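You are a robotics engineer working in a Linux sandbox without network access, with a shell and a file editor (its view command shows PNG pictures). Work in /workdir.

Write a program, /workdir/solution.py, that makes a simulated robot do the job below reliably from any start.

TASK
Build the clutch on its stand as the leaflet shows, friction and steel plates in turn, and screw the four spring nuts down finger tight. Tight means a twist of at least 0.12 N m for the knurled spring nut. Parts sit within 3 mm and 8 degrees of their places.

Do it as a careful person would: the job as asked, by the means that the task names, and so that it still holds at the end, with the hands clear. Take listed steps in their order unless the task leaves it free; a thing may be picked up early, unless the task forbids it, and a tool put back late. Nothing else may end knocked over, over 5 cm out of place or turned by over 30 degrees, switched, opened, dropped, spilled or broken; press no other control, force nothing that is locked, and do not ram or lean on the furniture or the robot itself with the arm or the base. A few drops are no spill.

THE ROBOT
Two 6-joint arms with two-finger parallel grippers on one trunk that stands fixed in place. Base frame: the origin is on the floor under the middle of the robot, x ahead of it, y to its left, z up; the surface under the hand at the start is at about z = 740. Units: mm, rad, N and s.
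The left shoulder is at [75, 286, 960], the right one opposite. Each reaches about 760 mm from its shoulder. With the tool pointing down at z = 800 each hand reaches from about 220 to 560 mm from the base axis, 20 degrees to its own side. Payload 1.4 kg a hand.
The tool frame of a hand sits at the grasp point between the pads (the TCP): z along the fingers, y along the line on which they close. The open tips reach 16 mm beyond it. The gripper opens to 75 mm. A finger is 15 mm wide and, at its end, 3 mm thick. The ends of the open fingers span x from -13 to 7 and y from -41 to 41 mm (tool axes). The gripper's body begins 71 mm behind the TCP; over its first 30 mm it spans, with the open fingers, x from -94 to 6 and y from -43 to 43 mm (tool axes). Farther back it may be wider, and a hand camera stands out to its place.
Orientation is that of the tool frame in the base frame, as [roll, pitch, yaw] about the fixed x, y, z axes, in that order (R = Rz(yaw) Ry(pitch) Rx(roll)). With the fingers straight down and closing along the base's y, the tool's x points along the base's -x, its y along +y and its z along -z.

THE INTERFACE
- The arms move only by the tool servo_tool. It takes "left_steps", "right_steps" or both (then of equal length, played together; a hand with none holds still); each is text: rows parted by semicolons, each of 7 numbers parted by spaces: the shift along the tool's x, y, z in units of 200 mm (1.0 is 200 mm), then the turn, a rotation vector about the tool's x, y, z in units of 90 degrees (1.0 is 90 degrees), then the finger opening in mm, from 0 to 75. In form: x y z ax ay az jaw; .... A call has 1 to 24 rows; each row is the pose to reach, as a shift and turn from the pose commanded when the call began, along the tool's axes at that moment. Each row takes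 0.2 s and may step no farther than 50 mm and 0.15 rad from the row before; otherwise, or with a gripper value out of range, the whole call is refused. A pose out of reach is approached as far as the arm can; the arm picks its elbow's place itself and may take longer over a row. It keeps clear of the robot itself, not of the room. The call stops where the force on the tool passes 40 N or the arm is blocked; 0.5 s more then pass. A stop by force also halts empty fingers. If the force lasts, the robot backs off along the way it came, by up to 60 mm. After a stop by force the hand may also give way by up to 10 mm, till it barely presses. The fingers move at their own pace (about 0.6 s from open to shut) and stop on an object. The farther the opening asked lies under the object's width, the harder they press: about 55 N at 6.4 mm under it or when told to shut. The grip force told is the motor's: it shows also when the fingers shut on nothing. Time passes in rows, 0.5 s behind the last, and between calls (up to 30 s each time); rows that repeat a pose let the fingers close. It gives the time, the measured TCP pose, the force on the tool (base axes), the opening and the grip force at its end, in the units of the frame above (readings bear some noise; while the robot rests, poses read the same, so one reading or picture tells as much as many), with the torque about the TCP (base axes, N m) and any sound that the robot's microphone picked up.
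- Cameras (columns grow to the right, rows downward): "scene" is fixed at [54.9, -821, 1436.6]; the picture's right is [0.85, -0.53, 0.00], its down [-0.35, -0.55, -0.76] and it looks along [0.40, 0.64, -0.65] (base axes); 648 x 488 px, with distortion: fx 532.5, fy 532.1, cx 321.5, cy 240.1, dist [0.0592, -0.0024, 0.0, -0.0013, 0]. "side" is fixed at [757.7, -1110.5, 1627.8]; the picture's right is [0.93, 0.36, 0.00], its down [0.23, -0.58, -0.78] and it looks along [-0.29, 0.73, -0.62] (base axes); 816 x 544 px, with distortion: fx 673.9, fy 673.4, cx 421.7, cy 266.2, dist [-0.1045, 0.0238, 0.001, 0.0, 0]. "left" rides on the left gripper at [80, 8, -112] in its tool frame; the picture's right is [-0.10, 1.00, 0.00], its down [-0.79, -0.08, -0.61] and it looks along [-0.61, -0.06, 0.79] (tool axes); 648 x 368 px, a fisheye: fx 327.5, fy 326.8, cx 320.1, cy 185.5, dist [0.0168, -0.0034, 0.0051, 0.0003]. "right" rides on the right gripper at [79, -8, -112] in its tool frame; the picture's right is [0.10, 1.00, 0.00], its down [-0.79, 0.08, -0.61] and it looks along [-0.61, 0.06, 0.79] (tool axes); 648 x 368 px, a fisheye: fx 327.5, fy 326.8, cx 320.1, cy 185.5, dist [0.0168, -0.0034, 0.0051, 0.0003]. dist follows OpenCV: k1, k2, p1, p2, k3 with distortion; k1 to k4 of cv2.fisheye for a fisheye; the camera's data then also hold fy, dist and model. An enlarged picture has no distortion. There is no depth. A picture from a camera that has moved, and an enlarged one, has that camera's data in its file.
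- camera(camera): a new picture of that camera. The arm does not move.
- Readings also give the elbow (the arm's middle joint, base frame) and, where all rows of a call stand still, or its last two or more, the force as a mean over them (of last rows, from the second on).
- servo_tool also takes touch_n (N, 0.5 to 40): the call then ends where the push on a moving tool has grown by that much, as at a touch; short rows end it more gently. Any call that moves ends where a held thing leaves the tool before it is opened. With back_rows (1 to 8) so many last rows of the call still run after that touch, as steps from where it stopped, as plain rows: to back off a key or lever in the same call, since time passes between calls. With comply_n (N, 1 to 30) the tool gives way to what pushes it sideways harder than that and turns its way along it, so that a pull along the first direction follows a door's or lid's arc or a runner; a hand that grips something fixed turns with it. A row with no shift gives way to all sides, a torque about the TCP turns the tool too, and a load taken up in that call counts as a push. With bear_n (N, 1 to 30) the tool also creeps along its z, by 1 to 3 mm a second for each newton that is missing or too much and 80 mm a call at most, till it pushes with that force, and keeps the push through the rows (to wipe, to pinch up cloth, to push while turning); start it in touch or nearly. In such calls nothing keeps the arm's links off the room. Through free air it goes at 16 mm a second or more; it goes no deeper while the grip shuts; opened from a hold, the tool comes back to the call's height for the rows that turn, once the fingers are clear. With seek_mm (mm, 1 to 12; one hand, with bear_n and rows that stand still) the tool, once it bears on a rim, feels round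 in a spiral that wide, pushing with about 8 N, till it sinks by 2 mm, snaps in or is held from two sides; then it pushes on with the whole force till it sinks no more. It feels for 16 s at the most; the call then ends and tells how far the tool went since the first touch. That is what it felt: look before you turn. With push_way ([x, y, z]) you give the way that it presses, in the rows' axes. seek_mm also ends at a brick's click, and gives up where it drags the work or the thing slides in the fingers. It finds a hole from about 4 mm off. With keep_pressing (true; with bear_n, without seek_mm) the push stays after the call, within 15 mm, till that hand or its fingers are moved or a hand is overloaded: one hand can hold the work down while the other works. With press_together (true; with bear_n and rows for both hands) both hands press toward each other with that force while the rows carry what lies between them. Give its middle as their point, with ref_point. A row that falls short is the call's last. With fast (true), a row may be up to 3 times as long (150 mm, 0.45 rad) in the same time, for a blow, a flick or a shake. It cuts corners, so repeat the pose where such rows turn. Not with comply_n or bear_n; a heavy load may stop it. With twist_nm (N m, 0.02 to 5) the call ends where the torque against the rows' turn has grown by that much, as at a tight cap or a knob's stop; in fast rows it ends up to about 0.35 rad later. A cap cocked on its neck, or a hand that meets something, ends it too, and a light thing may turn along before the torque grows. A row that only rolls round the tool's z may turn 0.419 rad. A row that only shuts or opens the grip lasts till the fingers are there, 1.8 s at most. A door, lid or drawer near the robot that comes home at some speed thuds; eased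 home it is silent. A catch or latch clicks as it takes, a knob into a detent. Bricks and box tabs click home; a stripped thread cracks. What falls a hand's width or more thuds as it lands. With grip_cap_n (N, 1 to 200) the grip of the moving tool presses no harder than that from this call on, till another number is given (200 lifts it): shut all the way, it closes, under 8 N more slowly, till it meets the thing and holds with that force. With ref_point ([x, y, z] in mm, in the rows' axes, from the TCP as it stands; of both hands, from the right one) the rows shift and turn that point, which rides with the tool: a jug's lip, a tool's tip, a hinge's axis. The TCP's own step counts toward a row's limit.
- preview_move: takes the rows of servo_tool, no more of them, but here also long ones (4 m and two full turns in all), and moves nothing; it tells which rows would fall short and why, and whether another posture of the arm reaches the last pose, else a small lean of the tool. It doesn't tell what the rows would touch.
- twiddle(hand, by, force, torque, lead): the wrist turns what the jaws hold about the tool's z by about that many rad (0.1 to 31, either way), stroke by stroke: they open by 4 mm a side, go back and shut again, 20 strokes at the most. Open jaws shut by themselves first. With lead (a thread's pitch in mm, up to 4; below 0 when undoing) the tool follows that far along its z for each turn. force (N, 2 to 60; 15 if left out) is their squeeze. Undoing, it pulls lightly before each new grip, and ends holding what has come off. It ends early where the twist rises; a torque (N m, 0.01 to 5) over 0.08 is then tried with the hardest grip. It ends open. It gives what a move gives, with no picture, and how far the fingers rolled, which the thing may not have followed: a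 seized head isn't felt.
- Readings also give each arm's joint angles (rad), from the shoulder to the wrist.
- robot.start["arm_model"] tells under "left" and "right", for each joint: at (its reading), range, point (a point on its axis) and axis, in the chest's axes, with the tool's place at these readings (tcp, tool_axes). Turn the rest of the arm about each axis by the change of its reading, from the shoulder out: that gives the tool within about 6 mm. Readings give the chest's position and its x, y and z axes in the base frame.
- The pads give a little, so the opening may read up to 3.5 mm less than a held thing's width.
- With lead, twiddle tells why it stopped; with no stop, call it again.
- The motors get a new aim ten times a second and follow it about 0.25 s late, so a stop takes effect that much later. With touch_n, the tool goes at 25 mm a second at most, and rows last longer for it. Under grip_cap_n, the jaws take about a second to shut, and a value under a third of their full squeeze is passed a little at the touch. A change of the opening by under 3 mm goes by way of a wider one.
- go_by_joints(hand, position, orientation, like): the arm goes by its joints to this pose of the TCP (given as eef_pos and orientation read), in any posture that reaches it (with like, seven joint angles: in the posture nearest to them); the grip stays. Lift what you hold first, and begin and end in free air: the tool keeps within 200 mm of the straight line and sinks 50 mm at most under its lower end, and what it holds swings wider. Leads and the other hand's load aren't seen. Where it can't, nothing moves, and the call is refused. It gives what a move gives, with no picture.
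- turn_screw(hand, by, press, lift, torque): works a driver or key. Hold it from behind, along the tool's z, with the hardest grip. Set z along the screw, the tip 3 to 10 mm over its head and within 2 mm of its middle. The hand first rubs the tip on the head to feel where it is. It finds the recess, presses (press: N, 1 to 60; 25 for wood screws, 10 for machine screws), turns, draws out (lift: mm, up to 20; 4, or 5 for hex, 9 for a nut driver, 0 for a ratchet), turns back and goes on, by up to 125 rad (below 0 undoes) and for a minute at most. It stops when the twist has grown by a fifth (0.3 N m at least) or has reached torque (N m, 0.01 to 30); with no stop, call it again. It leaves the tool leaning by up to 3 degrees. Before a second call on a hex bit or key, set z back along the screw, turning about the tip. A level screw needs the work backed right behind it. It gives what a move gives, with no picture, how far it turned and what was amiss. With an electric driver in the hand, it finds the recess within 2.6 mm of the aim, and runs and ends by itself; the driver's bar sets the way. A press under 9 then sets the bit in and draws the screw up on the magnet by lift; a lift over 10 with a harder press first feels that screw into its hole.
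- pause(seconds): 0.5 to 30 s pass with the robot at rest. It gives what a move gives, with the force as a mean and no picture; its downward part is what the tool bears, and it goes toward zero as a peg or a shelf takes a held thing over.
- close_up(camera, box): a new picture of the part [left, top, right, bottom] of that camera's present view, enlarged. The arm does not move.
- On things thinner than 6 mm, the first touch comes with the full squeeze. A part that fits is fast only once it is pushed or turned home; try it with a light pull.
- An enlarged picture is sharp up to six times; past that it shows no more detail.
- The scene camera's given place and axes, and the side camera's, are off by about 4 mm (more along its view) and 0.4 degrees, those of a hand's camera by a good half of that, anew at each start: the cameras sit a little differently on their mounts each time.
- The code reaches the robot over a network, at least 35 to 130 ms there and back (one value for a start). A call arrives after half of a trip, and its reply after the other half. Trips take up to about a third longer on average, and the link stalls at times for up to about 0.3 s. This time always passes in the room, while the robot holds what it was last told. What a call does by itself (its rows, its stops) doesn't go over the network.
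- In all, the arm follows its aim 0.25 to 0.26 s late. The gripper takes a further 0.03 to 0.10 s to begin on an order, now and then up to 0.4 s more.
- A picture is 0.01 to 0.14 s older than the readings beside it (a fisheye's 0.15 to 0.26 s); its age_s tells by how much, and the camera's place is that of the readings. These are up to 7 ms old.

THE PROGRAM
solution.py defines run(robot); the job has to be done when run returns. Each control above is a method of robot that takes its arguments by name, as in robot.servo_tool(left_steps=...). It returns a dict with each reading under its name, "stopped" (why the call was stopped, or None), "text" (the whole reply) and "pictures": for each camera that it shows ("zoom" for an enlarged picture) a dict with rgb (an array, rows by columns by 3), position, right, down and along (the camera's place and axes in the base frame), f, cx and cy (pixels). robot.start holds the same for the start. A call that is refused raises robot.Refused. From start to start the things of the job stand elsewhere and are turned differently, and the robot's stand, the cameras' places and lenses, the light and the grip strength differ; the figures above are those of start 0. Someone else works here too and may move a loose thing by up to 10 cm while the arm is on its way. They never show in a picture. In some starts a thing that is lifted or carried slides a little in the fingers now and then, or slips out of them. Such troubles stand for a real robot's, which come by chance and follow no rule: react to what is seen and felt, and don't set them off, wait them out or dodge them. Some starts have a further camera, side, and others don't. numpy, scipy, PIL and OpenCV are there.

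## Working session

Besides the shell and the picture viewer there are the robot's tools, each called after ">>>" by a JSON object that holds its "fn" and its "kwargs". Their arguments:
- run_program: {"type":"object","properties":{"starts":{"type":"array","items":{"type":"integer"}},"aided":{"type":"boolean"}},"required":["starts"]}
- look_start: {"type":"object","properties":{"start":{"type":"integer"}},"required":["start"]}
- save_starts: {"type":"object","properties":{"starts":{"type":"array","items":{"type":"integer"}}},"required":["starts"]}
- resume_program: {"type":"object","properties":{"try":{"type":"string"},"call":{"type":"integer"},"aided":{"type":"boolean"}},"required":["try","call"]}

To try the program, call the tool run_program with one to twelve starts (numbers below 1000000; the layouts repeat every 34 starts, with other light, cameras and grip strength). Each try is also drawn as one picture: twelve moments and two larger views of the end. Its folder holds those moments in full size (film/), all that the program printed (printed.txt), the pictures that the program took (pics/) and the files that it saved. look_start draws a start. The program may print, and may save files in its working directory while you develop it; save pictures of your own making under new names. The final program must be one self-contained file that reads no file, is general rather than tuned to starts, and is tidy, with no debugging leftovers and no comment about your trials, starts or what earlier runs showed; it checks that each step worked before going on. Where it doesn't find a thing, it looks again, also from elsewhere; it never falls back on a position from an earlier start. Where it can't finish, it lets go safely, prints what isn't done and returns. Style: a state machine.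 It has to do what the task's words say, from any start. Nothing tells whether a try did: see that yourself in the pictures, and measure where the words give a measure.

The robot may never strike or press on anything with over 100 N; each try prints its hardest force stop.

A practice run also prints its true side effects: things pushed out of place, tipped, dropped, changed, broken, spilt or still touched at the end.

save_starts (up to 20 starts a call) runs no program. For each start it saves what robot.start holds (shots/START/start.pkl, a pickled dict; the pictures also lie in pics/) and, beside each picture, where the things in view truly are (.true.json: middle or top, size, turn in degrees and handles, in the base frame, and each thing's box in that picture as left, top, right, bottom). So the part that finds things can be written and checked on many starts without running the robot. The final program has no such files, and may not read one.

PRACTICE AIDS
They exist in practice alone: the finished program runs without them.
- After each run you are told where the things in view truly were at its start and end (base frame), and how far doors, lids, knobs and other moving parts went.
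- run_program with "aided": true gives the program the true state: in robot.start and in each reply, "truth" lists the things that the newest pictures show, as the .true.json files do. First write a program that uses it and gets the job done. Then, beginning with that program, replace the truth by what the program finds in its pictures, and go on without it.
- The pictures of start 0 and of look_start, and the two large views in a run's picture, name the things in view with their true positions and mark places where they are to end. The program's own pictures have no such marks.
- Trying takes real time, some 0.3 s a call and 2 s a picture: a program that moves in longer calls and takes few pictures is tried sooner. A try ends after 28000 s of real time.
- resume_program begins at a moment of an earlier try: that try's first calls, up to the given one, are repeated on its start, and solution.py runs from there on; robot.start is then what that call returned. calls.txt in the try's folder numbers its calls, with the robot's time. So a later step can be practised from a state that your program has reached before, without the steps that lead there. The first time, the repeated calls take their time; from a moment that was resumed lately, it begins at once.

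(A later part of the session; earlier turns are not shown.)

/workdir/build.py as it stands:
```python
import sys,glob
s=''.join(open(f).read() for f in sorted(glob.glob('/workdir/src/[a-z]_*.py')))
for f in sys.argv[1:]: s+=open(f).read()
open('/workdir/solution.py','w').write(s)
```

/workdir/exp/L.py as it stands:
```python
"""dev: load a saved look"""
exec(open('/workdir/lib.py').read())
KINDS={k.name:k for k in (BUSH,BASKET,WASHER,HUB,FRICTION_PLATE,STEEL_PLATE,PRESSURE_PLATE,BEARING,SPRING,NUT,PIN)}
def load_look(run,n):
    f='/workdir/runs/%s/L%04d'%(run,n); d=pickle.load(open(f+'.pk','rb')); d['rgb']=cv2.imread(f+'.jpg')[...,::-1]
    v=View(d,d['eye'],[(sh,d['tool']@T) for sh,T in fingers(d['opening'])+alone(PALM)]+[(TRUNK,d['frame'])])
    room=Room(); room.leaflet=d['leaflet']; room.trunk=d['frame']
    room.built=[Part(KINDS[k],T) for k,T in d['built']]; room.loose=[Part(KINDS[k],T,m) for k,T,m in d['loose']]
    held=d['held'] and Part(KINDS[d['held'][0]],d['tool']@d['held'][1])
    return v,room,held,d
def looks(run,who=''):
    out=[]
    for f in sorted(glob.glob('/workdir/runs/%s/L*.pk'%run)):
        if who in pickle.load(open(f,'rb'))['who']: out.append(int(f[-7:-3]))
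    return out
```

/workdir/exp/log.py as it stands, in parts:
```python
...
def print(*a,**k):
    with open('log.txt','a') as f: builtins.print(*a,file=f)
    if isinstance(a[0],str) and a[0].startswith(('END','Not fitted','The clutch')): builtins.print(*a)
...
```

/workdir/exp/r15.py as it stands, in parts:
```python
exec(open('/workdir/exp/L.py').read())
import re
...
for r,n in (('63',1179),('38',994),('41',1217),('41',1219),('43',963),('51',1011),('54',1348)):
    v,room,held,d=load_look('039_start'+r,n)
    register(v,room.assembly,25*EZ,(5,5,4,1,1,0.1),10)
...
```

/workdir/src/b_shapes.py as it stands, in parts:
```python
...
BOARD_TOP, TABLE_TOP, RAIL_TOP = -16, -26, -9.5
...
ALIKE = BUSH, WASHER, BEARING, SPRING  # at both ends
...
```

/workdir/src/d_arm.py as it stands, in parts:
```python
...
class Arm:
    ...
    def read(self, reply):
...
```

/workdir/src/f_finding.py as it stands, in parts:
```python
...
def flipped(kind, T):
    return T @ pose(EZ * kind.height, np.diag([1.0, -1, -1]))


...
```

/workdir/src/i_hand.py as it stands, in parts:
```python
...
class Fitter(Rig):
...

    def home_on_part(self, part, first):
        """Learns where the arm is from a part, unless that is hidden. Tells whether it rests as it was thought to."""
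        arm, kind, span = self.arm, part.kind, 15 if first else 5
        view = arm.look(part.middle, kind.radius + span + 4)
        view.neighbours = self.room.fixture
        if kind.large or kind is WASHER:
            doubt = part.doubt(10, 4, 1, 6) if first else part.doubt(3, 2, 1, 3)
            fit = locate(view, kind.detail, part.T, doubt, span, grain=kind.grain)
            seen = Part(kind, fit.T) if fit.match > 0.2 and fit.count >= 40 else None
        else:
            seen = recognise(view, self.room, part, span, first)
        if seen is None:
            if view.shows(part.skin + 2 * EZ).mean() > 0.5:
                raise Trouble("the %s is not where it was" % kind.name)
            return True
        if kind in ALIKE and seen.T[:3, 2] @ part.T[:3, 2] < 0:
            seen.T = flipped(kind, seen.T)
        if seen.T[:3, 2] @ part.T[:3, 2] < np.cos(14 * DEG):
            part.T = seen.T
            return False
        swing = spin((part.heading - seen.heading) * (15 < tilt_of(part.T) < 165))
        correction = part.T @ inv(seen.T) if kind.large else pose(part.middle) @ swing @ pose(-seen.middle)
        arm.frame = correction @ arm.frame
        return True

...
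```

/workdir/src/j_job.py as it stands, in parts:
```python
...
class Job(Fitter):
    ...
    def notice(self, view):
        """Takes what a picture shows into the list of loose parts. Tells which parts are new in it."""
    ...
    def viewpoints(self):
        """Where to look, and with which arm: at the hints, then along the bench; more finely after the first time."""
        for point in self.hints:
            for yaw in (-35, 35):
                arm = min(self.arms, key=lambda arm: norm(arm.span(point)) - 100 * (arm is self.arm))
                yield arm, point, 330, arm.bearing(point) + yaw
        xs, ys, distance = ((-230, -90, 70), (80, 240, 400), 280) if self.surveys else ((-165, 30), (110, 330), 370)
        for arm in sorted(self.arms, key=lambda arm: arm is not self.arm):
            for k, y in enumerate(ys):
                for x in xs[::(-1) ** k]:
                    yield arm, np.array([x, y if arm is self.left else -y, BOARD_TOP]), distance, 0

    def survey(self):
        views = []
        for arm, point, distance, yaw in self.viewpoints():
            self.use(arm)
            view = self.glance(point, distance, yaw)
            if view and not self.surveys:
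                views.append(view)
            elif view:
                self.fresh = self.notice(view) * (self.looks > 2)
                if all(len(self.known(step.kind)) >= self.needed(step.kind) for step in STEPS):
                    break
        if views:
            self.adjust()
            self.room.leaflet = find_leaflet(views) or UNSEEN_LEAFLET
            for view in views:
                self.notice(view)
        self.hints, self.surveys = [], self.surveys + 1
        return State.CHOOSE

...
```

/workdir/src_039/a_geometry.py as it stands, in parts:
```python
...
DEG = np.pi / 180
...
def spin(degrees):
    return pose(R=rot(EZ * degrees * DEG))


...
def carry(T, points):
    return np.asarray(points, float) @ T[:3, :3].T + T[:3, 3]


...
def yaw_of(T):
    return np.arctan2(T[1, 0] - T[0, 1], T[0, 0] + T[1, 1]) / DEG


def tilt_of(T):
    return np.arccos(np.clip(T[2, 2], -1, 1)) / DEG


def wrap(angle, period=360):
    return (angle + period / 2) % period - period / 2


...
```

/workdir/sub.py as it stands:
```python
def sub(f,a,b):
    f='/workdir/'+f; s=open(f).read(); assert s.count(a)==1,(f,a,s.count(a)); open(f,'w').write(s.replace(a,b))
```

View /workdir/v/a.png

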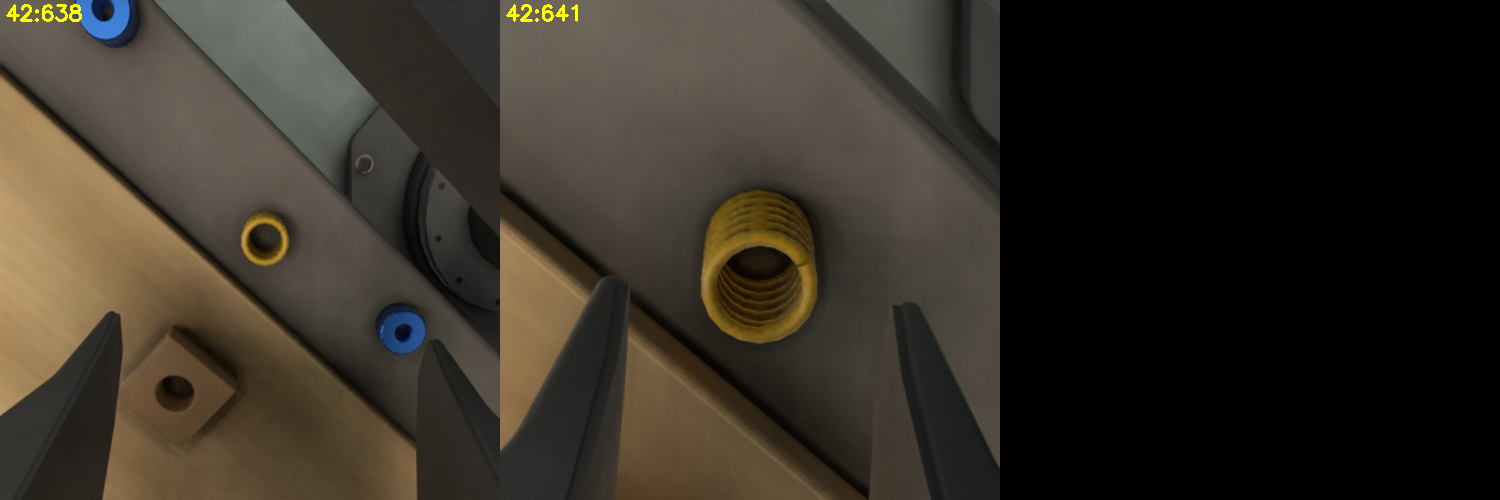

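```bash
cd /workdir; cat > /tmp/e5.py <<'P'
from sub import sub
sub('src/j_job.py', '''        xs, ys, distance = ((-230, -90, 70), (80, 240, 400), 280) if self.surveys else ((-165, 30), (110, 330), 370)
        for arm in sorted(self.arms, key=lambda arm: arm is not self.arm):
            for k, y in enumerate(ys):
                for x in xs[::(-1) ** k]:
                    yield arm, np.array([x, y if arm is self.left else -y, BOARD_TOP]), distance, 0
''','''        xs, ys, distance = ((-245, -90, 70), (80, 240, 400), 280) if self.surveys else ((-165, 30), (110, 330), 370)
        yaw = (0, 35, -35)[self.surveys % 3]
        for arm in sorted(self.arms, key=lambda arm: arm is not self.arm):
            for k, y in enumerate(ys):
                for x in xs[::(-1) ** k]:
                    yield arm, np.array([x, y if arm is self.left else -y, BOARD_TOP]), distance, yaw
''')
sub('src/j_job.py', "self.notice(view) * (self.looks > 2)", "self.notice(view) * (self.looks > 1)")
P
python3 /tmp/e5.py; cat > exp/r16.py <<'P'
exec(open('/workdir/exp/L.py').read())
import sys,re
class A: pass
for run in sys.argv[1:]:
    run='039_start'+run; out=[]; last=-9; kind=None
    picks=[(int(m[1]),m[2].replace('_',' ')) for m in re.finditer(r'\[(\d+)\].* PICK \w+ (\w+)\[',open('runs/%s/log.txt'%run).read())]
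    for n in looks(run,'home_on_part'):
        v,room,held,d=load_look(run,n); j=Fitter.__new__(Fitter); j.room=room; j.arm=A(); j.arm.frame=np.eye(4); j.arm.look=lambda *a:v
        part=min(room.loose,key=lambda p:norm(p.middle-d['args'][0])); first=d['args'][1]>part.kind.radius+15; m0=part.middle
        t=time.time()
        try:
            r=j.home_on_part(part,first); s=carry(j.arm.frame,m0)-m0
            if not r or not first and norm(s)>4 or abs(yaw_of(j.arm.frame))>7: out.append('%d %s %s %s %s yaw%.0f t%.0f'%(n,part.kind.name,first,r,s.round(1),yaw_of(j.arm.frame),tilt_of(part.T)))
        except Trouble as e: out.append('%d %s'%(n,e))
    print(run,len(looks(run,'home_on_part')),'; '.join(out),flush=True)
P
(python3 exp/r16.py 42 63 41 38 > /tmp/a.txt 2>&1 &  python3 exp/r16.py 49 54 43 51 > /tmp/b.txt 2>&1; wait); cat /tmp/a.txt /tmp/b.txt | cut -c1-900;  grep -h "^[A-Z][a-z]*:" runs/039_*/log.txt | sort | uniq -c | sort -rn | cut -c1-130
```

```text
039_start42 43 
039_start63 66 546 spring True False [0. 0. 0.] yaw0 t90; 554 spring True False [0. 0. 0.] yaw0 t90; 561 spring True True [ 3.6  1.1 -3.3] yaw8 t90; 585 spring True False [0. 0. 0.] yaw0 t89; 588 spring False True [-3.7  2.9 -0.6] yaw0 t0; 594 spring True True [-3.3  3.3 -1.6] yaw7 t90; 1143 lifter pin True False [0. 0. 0.] yaw0 t179; 1149 lifter pin True False [0. 0. 0.] yaw0 t179; 1155 lifter pin True False [0. 0. 0.] yaw0 t179
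039_start41 63 
039_start38 48 723 spring nut True False [0. 0. 0.] yaw0 t90; 725 spring nut False False [0. 0. 0.] yaw0 t90; 832 spring nut True False [0. 0. 0.] yaw0 t90; 834 spring nut False False [0. 0. 0.] yaw0 t91; 854 spring nut True False [0. 0. 0.] yaw0 t89; 856 spring nut False False [0. 0. 0.] yaw0 t89
039_start49 46 896 spring nut True False [0. 0. 0.] yaw0 t178; 899 spring nut False False [0. 0. 0.] yaw0 t180
039_start54 59 487 release bearing True False [0. 0. 0.] yaw0 t26; 509 release bearing True False [0. 0. 0.] yaw0 t147; 531 release bearing True False [0. 0. 0.] yaw0 t148; 553 release bearing True False [0. 0. 0.] yaw0 t148; 575 release bearing True False [0. 0. 0.] yaw0 t142
039_start43 52 530 spring False True [-4.3 -1.7  0.9] yaw-1 t90
039_start51 48 405 release bearing True True [-0.4  0.4 -1.4] yaw10 t31; 407 release bearing False True [ 0.2  0.3 -2.2] yaw11 t31
      9 Screw: the hand met something while it turned the nut
      9 Pick: the spring nut is not where it was
      9 Look: no clear way for the arm
      6 Pick: the spring has moved
      6 Pick: the release bearing is not where it was
      6 Choose: no bush is seen within reach
      5 Fit: the spring nut does not go in
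      4 Fit: a pose is out of reach
      3 Choose: no hub is seen within reach
      2 Pick: the spring is not where it was
      2 Pick: the lifter pin is not where it was
      1 Stage: stopped in row 9 (right hand): the held thing left the tool; the commanded pose is now the measured one
      1 Screw: the fingers missed the nut
      1 Recover: stopped in row 3 (right hand): the held thing left the tool; the commanded pose is now the measured one
      1 Pick: the bush is not where it was
      1 Pick: stopped in row 8 (left hand): the held thing left the tool; the commanded pose is now the measured one
      1 Pick: stopped in row 2 (right hand): the held thing left the tool; the commanded pose is now the measured one
      1 Pick: stopped in row 1 (right hand): the held thing left the tool; the commanded pose is now the measured one
      1 Pick: stopped in row 1 (right hand): the force on the tool passed its limit at 41 N (the readings are from after the stop)
      1 Pick: a pose is out of reach
      1 Fit: the basket does not go in
      1 Fit: stopped in row 7 (right hand): the held thing left the tool; the commanded pose is now the measured one
      1 Check: the spring nut is not seated
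      1 Check: the friction plate is not seated
      1 Check: the clutch is not to be seen
```

```bash
cd /workdir; cat > /tmp/e6.py <<'P'
from sub import sub
sub('src/i_hand.py', '''        if kind in ALIKE and seen.T[:3, 2] @ part.T[:3, 2] < 0:
            seen.T = flipped(kind, seen.T)
        if seen.T[:3, 2] @ part.T[:3, 2] < np.cos(14 * DEG):
            part.T = seen.T
            return False
        swing = spin((part.heading - seen.heading) * (15 < tilt_of(part.T) < 165))
''','''        agreement = seen.T[:3, 2] @ part.T[:3, 2]
        if (abs(agreement) if kind in ALIKE else agreement) < np.cos(14 * DEG):
            part.T = seen.T
            return False
        swing = spin(wrap(part.heading - seen.heading, 180) * (15 < tilt_of(part.T) < 165))
''')
P
python3 /tmp/e6.py; for f in runs/039_*/log.txt; do grep -H -B4 -A9 "^\(Pick\|Fit\|Stage\): stopped.*held" $f | sed 's/runs.039_start//; s/.log.txt//' | cut -c1-190; done | grep -v "mate\|known"
```

```text
34-   L853 part m=0.37 n=189 [-0.6 -0.5 -0.6]
34-   L855 part m=0.31 n=242 [0.1 0.1 0.4]
34-   sink left -0.8 [-0.4  0.9 -0.4]
34-  [861] stopped: stopped in row 8 (left hand): the held thing left the tool; the commanded pose is now the measured one
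34:Pick: stopped in row 8 (left hand): the held thing left the tool; the commanded pose is now the measured one
34-[861] t1573 w3734 #18 RECOVER 
34-   let go at [-173.1  191.6   30.1] tilt 0 [ 0.3  0.2 -0.1]
34-[864] t1577 w3738 #18 SURVEY 
34-   L866 glance<survey m=0.57 n=368 [ 0.2  3.4 -1.7  0.1  0.5 -0.4] 
34-   L866 found spring_nut[-176.  194.   -6.] t22 y105 m0.75
34-[866] t1580 w3744 #18 CHOOSE 
34-[866] t1580 w3745 #18 LOOK left spring_nut[-176.  194.   -6.] t22 y105 m0.75 r20 yaw -75 tilt 15 w16 stage 
34-   L868 look<advance m=0.62 n=69 [-1.2 -1.9 -2.   0.1 -0.  -0.4] 
41-   L315 part m=0.52 n=458 [-1.1 -1.6  1. ]
41-   L317 part m=0.51 n=419 [-1.1 -1.1 -0.6]
41-   sink left -1.4 [-1.9  0.3 -0.2]
41-  [323] stopped: stopped in row 1 (right hand): the held thing left the tool; the commanded pose is now the measured one
41:Pick: stopped in row 1 (right hand): the held thing left the tool; the commanded pose is now the measured one
41-[323] t569 w955 #7 RECOVER 
41-   let go at [  13.6 -359.3   42.5] tilt 1 [-1.1  0.3 -0.2]
41-[326] t574 w958 #7 SURVEY 
41-   L328 glance<survey m=0.45 n=625 [ 0.1 -5.2  0.6 -0.4 -0.2  0.1] 
41-   L328 found steel_plate[   5. -358.   -6.] t0 y0 m0.59
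41-[328] t576 w961 #7 CHOOSE 
41-[328] t576 w961 #7 LOOK right steel_plate[   5. -358.   -6.] t0 y0 m0.59 r26 yaw -45 tilt 30 w13 TRUE [   5. -360.   -9.] y-90 t0
41-   L330 look<advance m=0.34 n=336 [-0.3 -5.5  1.5 -0.4 -0.2  0.1] 
--
41-   L390 part m=0.41 n=459 [-1.1  2.1  0.8]
41-   L392 part m=0.42 n=510 [ 0.8 -1.3 -0.2]
41-   sink left 3.7 [-3.1 -1.4  4.2]
41-  [398] stopped: stopped in row 2 (right hand): the held thing left the tool; the commanded pose is now the measured one
41:Pick: stopped in row 2 (right hand): the held thing left the tool; the commanded pose is now the measured one
41-[398] t711 w1190 #8 RECOVER 
41-   let go at [-129.4  235.9   34.7] tilt 1 [ 0.   1.3 -0.1]
41-[401] t716 w1193 #8 SURVEY 
41-   L404 glance<survey m=0.48 n=625 [ 0.6  3.3 -3.5  0.1  0.4 -0.2] 
41-   L404 found friction_plate[-124.  239.  -12.] t0 y18 m0.41; spring_nut[-241.  246.  -20.] t0 y-5 m0.71; spring[-44. 130.  -6.] t0 y1 m0.62
41-[404] t725 w1202 #8 CHOOSE 
41-[404] t725 w1203 #8 LOOK right friction_plate[-124.  239.  -12.] t0 y18 m0.41 r27 yaw 63 tilt 30 w15 TRUE [-122.   238.   -16.5] y-117 t0
41-   L407 look<advance m=0.17 n=472 [ 0.1  4.7  3.2 -0.3 -0.3  0.1] 
43-   sink left 0.9 [-0.4  0.1  1.7]
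43-   L156 hold [ 0.   0.5 -0.6  0.  -0.   0.1] tilt 0.6 open 60.8 sq 49 TRUE [-145.  -213.    24.8] y-90 t1
43-[156] t250 w542 #3 FIT 
43-  [157] stopped: stopped in row 7 (right hand): the held thing left the tool; the commanded pose is now the measured one
43:Fit: stopped in row 7 (right hand): the held thing left the tool; the commanded pose is now the measured one
43-[157] t252 w545 #3 RECOVER 
43-   let go at [-120.5 -182.2   82.2] tilt 0 [1.1 0.2 0. ]
43-[159] t254 w547 #3 SURVEY 
43-   L161 glance<survey m=0.36 n=1191 [-1.7 -0.6 -1.5 -0.4  0.3  0.1] 
43-   L161 found spring_nut[-235. -216.  -21.] t0 y-1 m0.67
43-   L163 glance<survey m=0.37 n=953 [-1.3 -1.1 -2.2 -0.1  0.3 -0.1] 
43-   L163 found 
43-   L165 glance<survey m=0.39 n=478 [-1.4  0.4 -0.6  0.4  1.   0.3] 
43-   L165 found hub[-152. -212.   13.] t0 y0 m0.36; spring_nut[-235. -218.  -20.] t0 y-8 m0.71; spring[-253.  -47.  -19.] t90 y-1 m0.57; spring[-188.  -89.   -6.] t0 y-7 m0.67
--
43-   sink left 2.3 [-1.3  0.9  4.4]
43-   L845 hold [ 0.4 -3.6 -0.5 -1.  -0.5 -0.9] tilt 40.7 open 14.5 sq 50 
43-[845] t1601 w3765 #18 STAGE 
43-  [848] stopped: stopped in row 9 (right hand): the held thing left the tool; the commanded pose is now the measured one
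43:Stage: stopped in row 9 (right hand): the held thing left the tool; the commanded pose is now the measured one
43-[848] t1609 w3774 #18 RECOVER 
43-   let go at [-175.9 -287.8   -5.6] tilt 2 [ 0.2 -0.1 -0.1]
43-[851] t1614 w3777 #18 SURVEY 
43-   L853 glance<survey m=0.53 n=451 [-1.8 -3.1 -1.1 -0.2  0.4 -0.1] 
43-   L853 found spring_nut[-167. -289.   -6.] t24 y118 m0.63
43-[853] t1616 w3780 #18 CHOOSE 
43-[853] t1616 w3781 #18 LOOK right spring_nut[-167. -289.   -6.] t24 y118 m0.63 r20 yaw -62 tilt 15 w16 stage 
43-   L855 look<advance m=0.34 n=239 [-1.6  2.9  0.9 -0.1  0.2 -0.1] 
```

```bash
cd /workdir; rm -rf src_040; cp -r src src_040; python3 build.py exp/dev.py exp/log.py; python3 -c "
import ast;ast.parse(open('solution.py').read())"; cat > exp/names.py <<'P'
"""undefined and unused names in the build"""
import ast,builtins,sys
src=open('/workdir/solution.py').read(); t=ast.parse(src)
defined=set(dir(builtins)); used={}; attrs=set(); defs={}
for n in ast.walk(t):
    if isinstance(n,(ast.FunctionDef,ast.ClassDef)): defined.add(n.name); defs[n.name]=n.lineno
    elif isinstance(n,ast.arg): defined.add(n.arg)
    elif isinstance(n,ast.Name):
        if isinstance(n.ctx,ast.Load): used.setdefault(n.id,n.lineno)
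        else: defined.add(n.id); defs.setdefault(n.id,n.lineno)
    elif isinstance(n,ast.Attribute): attrs.add(n.attr)
    elif isinstance(n,ast.alias): defined.add(n.asname or n.name); defs[n.asname or n.name]=0
    elif isinstance(n,ast.ExceptHandler): defined.add(n.name)
print('undefined',[(k,v) for k,v in used.items() if k not in defined])
print('unused',[(k,v) for k,v in defs.items() if k not in used and k not in attrs and not k.startswith('_')])
print('long',[(i+1,len(l)) for i,l in enumerate(src.split('\n')) if len(l)>120 and '--' in sys.argv])
P
python3 exp/names.py
```

```text
undefined []
unused [('overlay', 2353), ('resume', 2450), ('prepare', 2064), ('survey', 2113), ('choose', 2145), ('pick', 2180), ('check', 2243), ('screw', 2271), ('recover', 2295), ('finish', 2313), ('base64', 0), ('zlib', 0), ('json', 0), ('persistent_id', 2344), ('persistent_load', 2351)]
long []
```

>>> {"fn": "run_program", "kwargs": {"starts": [34,35,36,42,49,63,67,39,44,55], "aided": true}}

```text
start 34: the program ran to its end; ended at 2347 s after 1382 calls; force stops 0; side effects: none; picture: runs/040_start34/film.png
truly, at the start (base frame, mm): bronze bush middle [540.0, -20.0, 759.0], turned -179.0 degrees; clutch basket middle [357.0, 105.0, 764.0], turned -90.0 degrees; thrust washer middle [313.0, 2.0, 758.0], turned -90.0 degrees; clutch hub middle [295.0, -331.0, 776.0], turned 158.0 degrees; friction plate middle [513.0, 105.0, 758.0], turned -90.0 degrees; steel plate middle [513.0, -470.0, 758.0], turned -90.0 degrees; friction plate middle [513.0, 250.0, 758.0], turned -90.0 degrees; steel plate middle [357.0, -470.0, 758.0], turned -90.0 degrees; friction plate middle [357.0, 250.0, 758.0], turned -90.0 degrees; pressure plate middle [542.0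, -334.0, 759.0], turned 31.0 degrees; release bearing middle [247.0, -58.0, 744.0], turned 67.0 degrees; clutch spring middle [240.0, 56.0, 750.0], turned -15.0 degrees; clutch spring middle [434.0, -346.0, 760.0], turned -107.0 degrees; clutch spring middle [416.0, -311.0, 760.0], turned -122.0 degrees; clutch spring middle [437.0, -245.0, 760.0], turned 157.0 degrees; lifter pin middle [418.0, -388.0, 760.0], turned 16.0 degrees
truly, at the end (base frame, mm): bronze bush middle [500.0, -109.0, 785.0], turned 166.0 degrees; clutch basket middle [500.0, -109.0, 790.0], turned -110.0 degrees; thrust washer middle [500.0, -110.0, 795.0], turned -94.0 degrees; clutch hub middle [500.0, -109.0, 812.0], turned 176.0 degrees; friction plate middle [500.0, -109.0, 790.0], turned -65.0 degrees; steel plate middle [500.0, -110.0, 797.0], turned 27.0 degrees; friction plate middle [500.0, -109.0, 799.0], turned -109.0 degrees; steel plate middle [500.0, -109.0, 792.0], turned -4.0 degrees; friction plate middle [500.0, -109.0, 795.0], turned 160.0 degrees; pressure plate middle [500.0, -110.0, 809.0], turned -3.0 degrees; release bearing middle [500.0, -110.0, 817.0], turned 48.0 degrees; clutch spring middle [517.0, -129.0, 818.0], turned -88.0 degrees; clutch spring middle [480.0, -127.0, 818.0], turned -24.0 degrees; clutch spring middle [482.0, -90.0, 818.0], turned -104.0 degrees; clutch spring middle [520.0, -92.0, 818.0], turned 159.0 degrees; lifter pin middle [418.0, -387.0, 760.0], turned 15.0 degrees
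Not fitted: spring nut, lifter pin.
END built 18 calls 1382 t 2347 wall 3787 cpu 357

start 35: the program ran to its end; ended at 3860 s after 2257 calls; force stops 0; side effects: none; picture: runs/040_start35/film.png
truly, at the start (base frame, mm): bronze bush middle [554.0, 44.0, 759.0], turned 83.0 degrees; clutch basket middle [457.0, 155.0, 764.0], turned -90.0 degrees; thrust washer middle [413.0, 52.0, 758.0], turned -90.0 degrees; clutch hub middle [457.0, -275.0, 776.0], turned -90.0 degrees; friction plate middle [613.0, 155.0, 758.0], turned -90.0 degrees; steel plate middle [613.0, -420.0, 758.0], turned -90.0 degrees; friction plate middle [613.0, 300.0, 758.0], turned -90.0 degrees; steel plate middle [457.0, -420.0, 758.0], turned -90.0 degrees; friction plate middle [457.0, 300.0, 758.0], turned -90.0 degrees; pressure plate middle [636.0, -263.0, 759.0], turned -108.0 degrees; release bearing middle [645.0, -156.0, 754.0], turned -35.0 degrees; clutch spring middle [355.0, -68.0, 750.0], turned -109.0 degrees; clutch spring middle [378.0, -239.0, 760.0], turned 59.0 degrees; clutch spring middle [338.0, -133.0, 750.0], turned 119.0 degrees; clutch spring middle [501.0, -89.0, 760.0], turned -80.0 degrees; lifter pin middle [512.0, -125.0, 760.0], turned 57.0 degrees
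truly, at the end (base frame, mm): bronze bush middle [599.0, -60.0, 785.0], turned 69.0 degrees; clutch basket middle [599.0, -60.0, 790.0], turned -111.0 degrees; thrust washer middle [600.0, -61.0, 795.0], turned -101.0 degrees; clutch hub middle [600.0, -60.0, 812.0], turned -94.0 degrees; friction plate middle [599.0, -60.0, 795.0], turned -156.0 degrees; steel plate middle [600.0, -60.0, 797.0], turned -4.0 degrees; friction plate middle [599.0, -60.0, 799.0], turned -111.0 degrees; steel plate middle [600.0, -60.0, 792.0], turned 25.0 degrees; friction plate middle [599.0, -60.0, 790.0], turned 114.0 degrees; pressure plate middle [599.0, -61.0, 809.0], turned -94.0 degrees; release bearing middle [599.0, -60.0, 817.0], turned -54.0 degrees; clutch spring middle [617.0, -80.0, 818.0], turned 120.0 degrees; clutch spring middle [619.0, -43.0, 818.0], turned 78.0 degrees; clutch spring middle [580.0, -78.0, 818.0], turned 2.0 degrees; clutch spring middle [582.0, -40.0, 818.0], turned -122.0 degrees; lifter pin middle [512.0, -125.0, 760.0], turned 57.0 degrees
Not fitted: spring nut, lifter pin.
END built 18 calls 2257 t 3860 wall 5876 cpu 386

start 36: the program ran to its end; ended at 914 s after 538 calls; force stops 0; side effects: none; picture: runs/040_start36/film.png
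truly, at the start (base frame, mm): bronze bush middle [363.0, -153.0, 759.0], turned 131.0 degrees; clutch basket middle [357.0, 155.0, 764.0], turned -90.0 degrees; thrust washer middle [313.0, 52.0, 758.0], turned -90.0 degrees; clutch hub middle [326.0, -247.0, 776.0], turned -178.0 degrees; friction plate middle [513.0, 155.0, 758.0], turned -90.0 degrees; steel plate middle [513.0, -420.0, 758.0], turned -90.0 degrees; friction plate middle [513.0, 300.0, 758.0], turned -90.0 degrees; steel plate middle [357.0, -420.0, 758.0], turned -90.0 degrees; friction plate middle [357.0, 300.0, 758.0], turned -90.0 degrees; pressure plate middle [532.0, -271.0, 759.0], turned -164.0 degrees; release bearing middle [252.0, -160.0, 744.0], turned 169.0 degrees; clutch spring middle [413.0, -52.0, 760.0], turned -32.0 degrees; clutch spring middle [367.0, -92.0, 760.0], turned 92.0 degrees; clutch spring middle [296.0, -110.0, 760.0], turned 22.0 degrees; clutch spring middle [604.0, -366.0, 750.0], turned -169.0 degrees; lifter pin middle [646.0, -78.0, 748.0], turned 93.0 degrees
truly, at the end (base frame, mm): bronze bush middle [500.0, -60.0, 785.0], turned 146.0 degrees; clutch basket middle [499.0, -60.0, 790.0], turned -120.0 degrees; thrust washer middle [500.0, -60.0, 795.0], turned -131.0 degrees; clutch hub middle [500.0, -60.0, 812.0], turned 180.0 degrees; friction plate middle [500.0, -60.0, 795.0], turned -30.0 degrees; steel plate middle [511.0, -294.0, 761.0], turned -92.0 degrees; friction plate middle [513.0, 300.0, 758.0], turned -90.0 degrees; steel plate middle [499.0, -60.0, 793.0], turned 1.0 degrees; friction plate middle [499.0, -61.0, 790.0], turned -165.0 degrees; pressure plate middle [532.0, -271.0, 759.0], turned -164.0 degrees; release bearing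 middle [252.0, -160.0, 744.0], turned 169.0 degrees; clutch spring middle [413.0, -52.0, 760.0], turned -32.0 degrees; clutch spring middle [367.0, -92.0, 760.0], turned 92.0 degrees; clutch spring middle [296.0, -110.0, 760.0], turned 22.0 degrees; clutch spring middle [604.0, -366.0, 750.0], turned -169.0 degrees; lifter pin middle [397.0, -185.0, 760.0], turned 56.0 degrees
Not fitted: steel plate, friction plate, pressure plate, release bearing, spring, spring, spring, spring, spring nut, spring nut, spring nut, spring nut, lifter pin.
END built 7 calls 538 t 914 wall 1325 cpu 188

start 42: the program ran to its end; ended at 1212 s after 695 calls; force stops 0; side effects: none; picture: runs/040_start42/film.png
truly, at the start (base frame, mm): bronze bush middle [564.0, 123.0, 752.0], turned -88.0 degrees; clutch basket middle [330.0, 55.0, 764.0], turned -94.0 degrees; thrust washer middle [263.0, -48.0, 758.0], turned -90.0 degrees; clutch hub middle [290.0, -338.0, 776.0], turned -84.0 degrees; friction plate middle [463.0, 55.0, 758.0], turned -90.0 degrees; steel plate middle [463.0, -520.0, 758.0], turned -90.0 degrees; friction plate middle [463.0, 200.0, 758.0], turned -90.0 degrees; steel plate middle [307.0, -520.0, 758.0], turned -90.0 degrees; friction plate middle [307.0, 200.0, 758.0], turned -90.0 degrees; pressure plate middle [243.0, -151.0, 759.0], turned -89.0 degrees; release bearing middle [321.0, -251.0, 754.0], turned 84.0 degrees; clutch spring middle [323.0, -201.0, 760.0], turned 39.0 degrees; clutch spring middle [207.0, -283.0, 750.0], turned -18.0 degrees; clutch spring middle [380.0, -246.0, 760.0], turned -26.0 degrees; clutch spring middle [446.0, -297.0, 760.0], turned -150.0 degrees; lifter pin middle [492.0, -371.0, 760.0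], turned 75.0 degrees
truly, at the end (base frame, mm): bronze bush middle [452.0, -162.0, 785.0], turned 102.0 degrees; clutch basket middle [452.0, -162.0, 790.0], turned -106.0 degrees; thrust washer middle [451.0, -162.0, 795.0], turned -60.0 degrees; clutch hub middle [452.0, -162.0, 812.0], turned 1.0 degrees; friction plate middle [452.0, -162.0, 790.0], turned 165.0 degrees; steel plate middle [451.0, -162.0, 797.0], turned 0.0 degrees; friction plate middle [451.0, -162.0, 799.0], turned -106.0 degrees; steel plate middle [451.0, -161.0, 792.0], turned 0.0 degrees; friction plate middle [452.0, -162.0, 795.0], turned 165.0 degrees; pressure plate middle [453.0, -161.0, 809.0], turned -89.0 degrees; release bearing middle [452.0, -162.0, 817.0], turned 109.0 degrees; clutch spring middle [433.0, -143.0, 818.0], turned 70.0 degrees; clutch spring middle [471.0, -180.0, 818.0], turned 42.0 degrees; clutch spring middle [471.0, -142.0, 818.0], turned -112.0 degrees; clutch spring middle [433.0, -181.0, 818.0], turned -151.0 degrees; lifter pin middle [492.0, -372.0, 760.0], turned 75.0 degrees
Not fitted: spring nut, spring nut, spring nut, spring nut, lifter pin.
END built 15 calls 695 t 1212 wall 2215 cpu 170

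start 49: the program ran to its end; ended at 1923 s after 1097 calls; force stops 0; side effects: none; picture: runs/040_start49/film.png
truly, at the start (base frame, mm): bronze bush middle [298.0, -149.0, 749.0], turned -41.0 degrees; clutch basket middle [407.0, 5.0, 764.0], turned -90.0 degrees; thrust washer middle [363.0, -98.0, 758.0], turned -90.0 degrees; clutch hub middle [413.0, -449.0, 776.0], turned 11.0 degrees; friction plate middle [563.0, 5.0, 758.0], turned -90.0 degrees; steel plate middle [563.0, -570.0, 758.0], turned -90.0 degrees; friction plate middle [563.0, 150.0, 758.0], turned -90.0 degrees; steel plate middle [407.0, -570.0, 758.0], turned -90.0 degrees; friction plate middle [407.0, 150.0, 758.0], turned -90.0 degrees; pressure plate middle [581.0, -369.0, 759.0], turned -29.0 degrees; release bearing middle [316.0, -291.0, 750.0], turned -145.0 degrees; clutch spring middle [385.0, -187.0, 760.0], turned 167.0 degrees; clutch spring middle [307.0, -467.0, 750.0], turned -55.0 degrees; clutch spring middle [380.0, -366.0, 760.0], turned -168.0 degrees; clutch spring middle [401.0, -331.0, 760.0], turned 114.0 degrees; lifter pin middle [430.0, -163.0, 760.0], turned -158.0 degrees
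truly, at the end (base frame, mm): bronze bush middle [551.0, -210.0, 785.0], turned -55.0 degrees; clutch basket middle [551.0, -210.0, 790.0], turned -122.0 degrees; thrust washer middle [550.0, -209.0, 795.0], turned -126.0 degrees; clutch hub middle [550.0, -210.0, 812.0], turned 86.0 degrees; friction plate middle [551.0, -210.0, 795.0], turned -76.0 degrees; steel plate middle [551.0, -210.0, 797.0], turned -2.0 degrees; friction plate middle [551.0, -210.0, 799.0], turned -76.0 degrees; steel plate middle [550.0, -209.0, 792.0], turned -3.0 degrees; friction plate middle [551.0, -210.0, 790.0], turned 149.0 degrees; pressure plate middle [550.0, -210.0, 809.0], turned -2.0 degrees; release bearing middle [551.0, -210.0, 817.0], turned -107.0 degrees; clutch spring middle [531.0, -228.0, 818.0], turned 167.0 degrees; clutch spring middle [570.0, -193.0, 818.0], turned -52.0 degrees; clutch spring middle [533.0, -191.0, 818.0], turned -145.0 degrees; clutch spring middle [568.0, -230.0, 818.0], turned 107.0 degrees; lifter pin middle [430.0, -163.0, 760.0], turned -158.0 degrees
Not fitted: spring nut, lifter pin.
END built 18 calls 1097 t 1923 wall 3134 cpu 261

start 63: the program ran to its end; ended at 980 s after 596 calls; force stops 0; side effects: none; picture: runs/040_start63/film.png
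truly, at the start (base frame, mm): bronze bush middle [329.0, -88.0, 759.0], turned 90.0 degrees; clutch basket middle [407.0, 155.0, 764.0], turned -90.0 degrees; thrust washer middle [363.0, 52.0, 758.0], turned -90.0 degrees; clutch hub middle [407.0, -275.0, 776.0], turned -90.0 degrees; friction plate middle [563.0, 155.0, 758.0], turned -90.0 degrees; steel plate middle [563.0, -420.0, 758.0], turned -90.0 degrees; friction plate middle [563.0, 300.0, 758.0], turned -90.0 degrees; steel plate middle [407.0, -420.0, 758.0], turned -90.0 degrees; friction plate middle [407.0, 300.0, 758.0], turned -90.0 degrees; pressure plate middle [585.0, -209.0, 759.0], turned 22.0 degrees; release bearing middle [319.0, -398.0, 751.0], turned 95.0 degrees; clutch spring middle [298.0, 197.0, 750.0], turned -82.0 degrees; clutch spring middle [302.0, -257.0, 750.0], turned -169.0 degrees; clutch spring middle [301.0, -161.0, 747.0], turned 86.0 degrees; clutch spring middle [509.0, 76.0, 760.0], turned 52.0 degrees; lifter pin middle [298.0, -223.0, 750.0], turned -93.0 degrees
truly, at the end (base frame, mm): bronze bush middle [544.0, -54.0, 785.0], turned 76.0 degrees; clutch basket middle [544.0, -54.0, 790.0], turned -105.0 degrees; thrust washer middle [544.0, -54.0, 795.0], turned -78.0 degrees; clutch hub middle [544.0, -54.0, 812.0], turned -90.0 degrees; friction plate middle [544.0, -53.0, 795.0], turned -105.0 degrees; steel plate middle [544.0, -54.0, 797.0], turned -91.0 degrees; friction plate middle [544.0, -54.0, 799.0], turned -150.0 degrees; steel plate middle [545.0, -53.0, 792.0], turned 0.0 degrees; friction plate middle [544.0, -54.0, 790.0], turned 165.0 degrees; pressure plate middle [544.0, -53.0, 809.0], turned 0.0 degrees; release bearing middle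 [544.0, -53.0, 817.0], turned 97.0 degrees; clutch spring middle [563.0, -72.0, 818.0], turned -123.0 degrees; clutch spring middle [302.0, -257.0, 750.0], turned -169.0 degrees; clutch spring middle [301.0, -161.0, 747.0], turned 86.0 degrees; clutch spring middle [562.0, -35.0, 818.0], turned 33.0 degrees; lifter pin middle [298.0, -223.0, 750.0], turned -93.0 degrees
Not fitted: spring, spring, spring nut, spring nut, spring nut, spring nut, lifter pin.
END built 13 calls 596 t 980 wall 1503 cpu 150

start 67: the program ran to its end; ended at 130 s after 75 calls; force stops 0; side effects: none; picture: runs/040_start67/film.png
truly, at the start (base frame, mm): bronze bush middle [195.0, 150.0, 749.0], turned -71.0 degrees; clutch basket middle [307.0, 55.0, 764.0], turned -90.0 degrees; thrust washer middle [263.0, -48.0, 758.0], turned -90.0 degrees; clutch hub middle [256.0, -366.0, 776.0], turned 89.0 degrees; friction plate middle [463.0, 55.0, 758.0], turned -90.0 degrees; steel plate middle [463.0, -520.0, 758.0], turned -90.0 degrees; friction plate middle [463.0, 200.0, 758.0], turned -90.0 degrees; steel plate middle [307.0, -520.0, 758.0], turned -90.0 degrees; friction plate middle [307.0, 200.0, 758.0], turned -90.0 degrees; pressure plate middle [463.0, -375.0, 759.0], turned -90.0 degrees; release bearing middle [297.0, -239.0, 754.0], turned -141.0 degrees; clutch spring middle [213.0, -86.0, 750.0], turned -102.0 degrees; clutch spring middle [277.0, -294.0, 760.0], turned -80.0 degrees; clutch spring middle [358.0, -174.0, 760.0], turned 24.0 degrees; clutch spring middle [236.0, -213.0, 760.0], turned -63.0 degrees; lifter pin middle [345.0, -398.0, 760.0], turned -66.0 degrees
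truly, at the end (base frame, mm): bronze bush middle [196.0, 154.0, 749.0], turned -69.0 degrees; clutch basket middle [307.0, 55.0, 764.0], turned -90.0 degrees; thrust washer middle [263.0, -48.0, 758.0], turned -90.0 degrees; clutch hub middle [256.0, -366.0, 776.0], turned 89.0 degrees; friction plate middle [463.0, 55.0, 758.0], turned -90.0 degrees; steel plate middle [463.0, -520.0, 758.0], turned -90.0 degrees; friction plate middle [463.0, 200.0, 758.0], turned -90.0 degrees; steel plate middle [307.0, -520.0, 758.0], turned -90.0 degrees; friction plate middle [307.0, 200.0, 758.0], turned -90.0 degrees; pressure plate middle [463.0, -375.0, 759.0], turned -90.0 degrees; release bearing middle [297.0, -239.0, 754.0], turned -141.0 degrees; clutch spring middle [213.0, -86.0, 750.0], turned -102.0 degrees; clutch spring middle [277.0, -294.0, 760.0], turned -80.0 degrees; clutch spring middle [358.0, -174.0, 760.0], turned 24.0 degrees; clutch spring middle [236.0, -213.0, 760.0], turned -63.0 degrees; lifter pin middle [345.0, -398.0, 760.0], turned -66.0 degrees
Not fitted: bush, basket, thrust washer, hub, friction plate, steel plate, friction plate, steel plate, friction plate, pressure plate, release bearing, spring, spring, spring, spring, spring nut, spring nut, spring nut, spring nut, lifter pin.
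END built 0 calls 75 t 130 wall 188 cpu 31

start 39: the program ran to its end; ended at 711 s after 449 calls; force stops 0; side effects: none; picture: runs/040_start39/film.png
truly, at the start (base frame, mm): bronze bush middle [387.0, -57.0, 759.0], turned 54.0 degrees; clutch basket middle [307.0, 55.0, 764.0], turned -90.0 degrees; thrust washer middle [263.0, -48.0, 758.0], turned -90.0 degrees; clutch hub middle [307.0, -375.0, 776.0], turned -90.0 degrees; friction plate middle [463.0, 55.0, 758.0], turned -90.0 degrees; steel plate middle [463.0, -520.0, 758.0], turned -90.0 degrees; friction plate middle [463.0, 200.0, 758.0], turned -90.0 degrees; steel plate middle [307.0, -520.0, 758.0], turned -90.0 degrees; friction plate middle [307.0, 200.0, 758.0], turned -90.0 degrees; pressure plate middle [466.0, -395.0, 759.0], turned 171.0 degrees; release bearing middle [222.0, -427.0, 752.0], turned 118.0 degrees; clutch spring middle [210.0, 57.0, 750.0], turned -101.0 degrees; clutch spring middle [206.0, -336.0, 747.0], turned 91.0 degrees; clutch spring middle [531.0, -75.0, 760.0], turned 51.0 degrees; clutch spring middle [489.0, -252.0, 760.0], turned 117.0 degrees; lifter pin middle [404.0, -287.0, 760.0], turned -121.0 degrees
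truly, at the end (base frame, mm): bronze bush middle [450.0, -160.0, 785.0], turned 52.0 degrees; clutch basket middle [449.0, -161.0, 790.0], turned -90.0 degrees; thrust washer middle [450.0, -160.0, 795.0], turned -78.0 degrees; clutch hub middle [450.0, -160.0, 812.0], turned 0.0 degrees; friction plate middle [450.0, -160.0, 790.0], turned 180.0 degrees; steel plate middle [463.0, -520.0, 758.0], turned -90.0 degrees; friction plate middle [463.0, 200.0, 758.0], turned -90.0 degrees; steel plate middle [307.0, -520.0, 758.0], turned -90.0 degrees; friction plate middle [307.0, 200.0, 758.0], turned -90.0 degrees; pressure plate middle [466.0, -395.0, 759.0], turned 171.0 degrees; release bearing middle [222.0, -427.0, 752.0], turned 118.0 degrees; clutch spring middle [210.0, 57.0, 750.0], turned -101.0 degrees; clutch spring middle [206.0, -336.0, 747.0], turned 91.0 degrees; clutch spring middle [531.0, -75.0, 760.0], turned 51.0 degrees; clutch spring middle [489.0, -252.0, 760.0], turned 117.0 degrees; lifter pin middle [404.0, -287.0, 760.0], turned -121.0 degrees
Not fitted: steel plate, friction plate, steel plate, friction plate, pressure plate, release bearing, spring, spring, spring, spring, spring nut, spring nut, spring nut, spring nut, lifter pin.
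END built 5 calls 449 t 710 wall 1159 cpu 191

start 44: the program ran to its end; ended at 693 s after 408 calls; force stops 0; side effects: none; picture: runs/040_start44/film.png
truly, at the start (base frame, mm): bronze bush middle [390.0, -218.0, 759.0], turned -5.0 degrees; clutch basket middle [457.0, 55.0, 764.0], turned -90.0 degrees; thrust washer middle [413.0, -48.0, 758.0], turned -90.0 degrees; clutch hub middle [433.0, -381.0, 776.0], turned 167.0 degrees; friction plate middle [613.0, 55.0, 758.0], turned -90.0 degrees; steel plate middle [613.0, -520.0, 758.0], turned -90.0 degrees; friction plate middle [613.0, 200.0, 758.0], turned -90.0 degrees; steel plate middle [457.0, -520.0, 758.0], turned -90.0 degrees; friction plate middle [457.0, 200.0, 758.0], turned -90.0 degrees; pressure plate middle [633.0, -390.0, 759.0], turned 16.0 degrees; release bearing middle [686.0, -57.0, 754.0], turned 19.0 degrees; clutch spring middle [532.0, -43.0, 760.0], turned -128.0 degrees; clutch spring middle [341.0, 71.0, 750.0], turned 81.0 degrees; clutch spring middle [424.0, -298.0, 760.0], turned 180.0 degrees; clutch spring middle [448.0, -184.0, 760.0], turned 140.0 degrees; lifter pin middle [341.0, -84.0, 750.0], turned 1.0 degrees
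truly, at the end (base frame, mm): bronze bush middle [580.0, -165.0, 785.0], turned 1.0 degrees; clutch basket middle [581.0, -164.0, 790.0], turned -118.0 degrees; thrust washer middle [465.0, 3.0, 751.0], turned -42.0 degrees; clutch hub middle [423.0, -393.0, 776.0], turned 169.0 degrees; friction plate middle [583.0, 51.0, 758.0], turned -87.0 degrees; steel plate middle [610.0, -524.0, 758.0], turned -87.0 degrees; friction plate middle [576.0, 195.0, 758.0], turned -87.0 degrees; steel plate middle [454.0, -531.0, 758.0], turned -87.0 degrees; friction plate middle [421.0, 188.0, 758.0], turned -87.0 degrees; pressure plate middle [624.0, -393.0, 759.0], turned 19.0 degrees; release bearing middle [515.0, -331.0, 754.0], turned 11.0 degrees; clutch spring middle [507.0, -51.0, 760.0], turned -125.0 degrees; clutch spring middle [336.0, 70.0, 750.0], turned 79.0 degrees; clutch spring middle [411.0, -311.0, 760.0], turned -178.0 degrees; clutch spring middle [429.0, -196.0, 760.0], turned 143.0 degrees; lifter pin middle [341.0, -84.0, 750.0], turned 1.0 degrees
Not fitted: thrust washer, hub, friction plate, steel plate, friction plate, steel plate, friction plate, pressure plate, release bearing, spring, spring, spring, spring, spring nut, spring nut, spring nut, spring nut, lifter pin.
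END built 2 calls 408 t 693 wall 965 cpu 81

start 55: the program ran to its end; ended at 2126 s after 1237 calls; force stops 0; side effects: none; picture: runs/040_start55/film.png
truly, at the start (base frame, mm): bronze bush middle [610.0, 38.0, 752.0], turned -88.0 degrees; clutch basket middle [357.0, 55.0, 764.0], turned -90.0 degrees; thrust washer middle [313.0, -48.0, 758.0], turned -90.0 degrees; clutch hub middle [343.0, -382.0, 776.0], turned -25.0 degrees; friction plate middle [513.0, 55.0, 758.0], turned -90.0 degrees; steel plate middle [513.0, -520.0, 758.0], turned -90.0 degrees; friction plate middle [513.0, 200.0, 758.0], turned -90.0 degrees; steel plate middle [357.0, -520.0, 758.0], turned -90.0 degrees; friction plate middle [357.0, 200.0, 758.0], turned -90.0 degrees; pressure plate middle [504.0, -329.0, 759.0], turned -4.0 degrees; release bearing middle [547.0, -423.0, 754.0], turned 117.0 degrees; clutch spring middle [589.0, -37.0, 760.0], turned 53.0 degrees; clutch spring middle [390.0, -233.0, 760.0], turned -24.0 degrees; clutch spring middle [539.0, -256.0, 760.0], turned -95.0 degrees; clutch spring middle [450.0, -40.0, 760.0], turned 35.0 degrees; lifter pin middle [243.0, -59.0, 750.0], turned -149.0 degrees
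truly, at the end (base frame, mm): bronze bush middle [501.0, -160.0, 785.0], turned 24.0 degrees; clutch basket middle [501.0, -160.0, 790.0], turned -94.0 degrees; thrust washer middle [501.0, -160.0, 795.0], turned -80.0 degrees; clutch hub middle [500.0, -160.0, 812.0], turned -4.0 degrees; friction plate middle [501.0, -160.0, 795.0], turned 176.0 degrees; steel plate middle [500.0, -160.0, 797.0], turned -3.0 degrees; friction plate middle [501.0, -160.0, 799.0], turned -94.0 degrees; steel plate middle [500.0, -160.0, 792.0], turned -3.0 degrees; friction plate middle [501.0, -160.0, 790.0], turned 176.0 degrees; pressure plate middle [500.0, -160.0, 809.0], turned -5.0 degrees; release bearing middle [500.0, -159.0, 817.0], turned 165.0 degrees; clutch spring middle [420.0, -330.0, 757.0], turned -98.0 degrees; clutch spring middle [518.0, -179.0, 818.0], turned 89.0 degrees; clutch spring middle [520.0, -143.0, 818.0], turned -87.0 degrees; clutch spring middle [483.0, -140.0, 818.0], turned -44.0 degrees; lifter pin middle [243.0, -59.0, 750.0], turned -149.0 degrees
Not fitted: spring nut, lifter pin.
END built 18 calls 1237 t 2126 wall 3378 cpu 275
```

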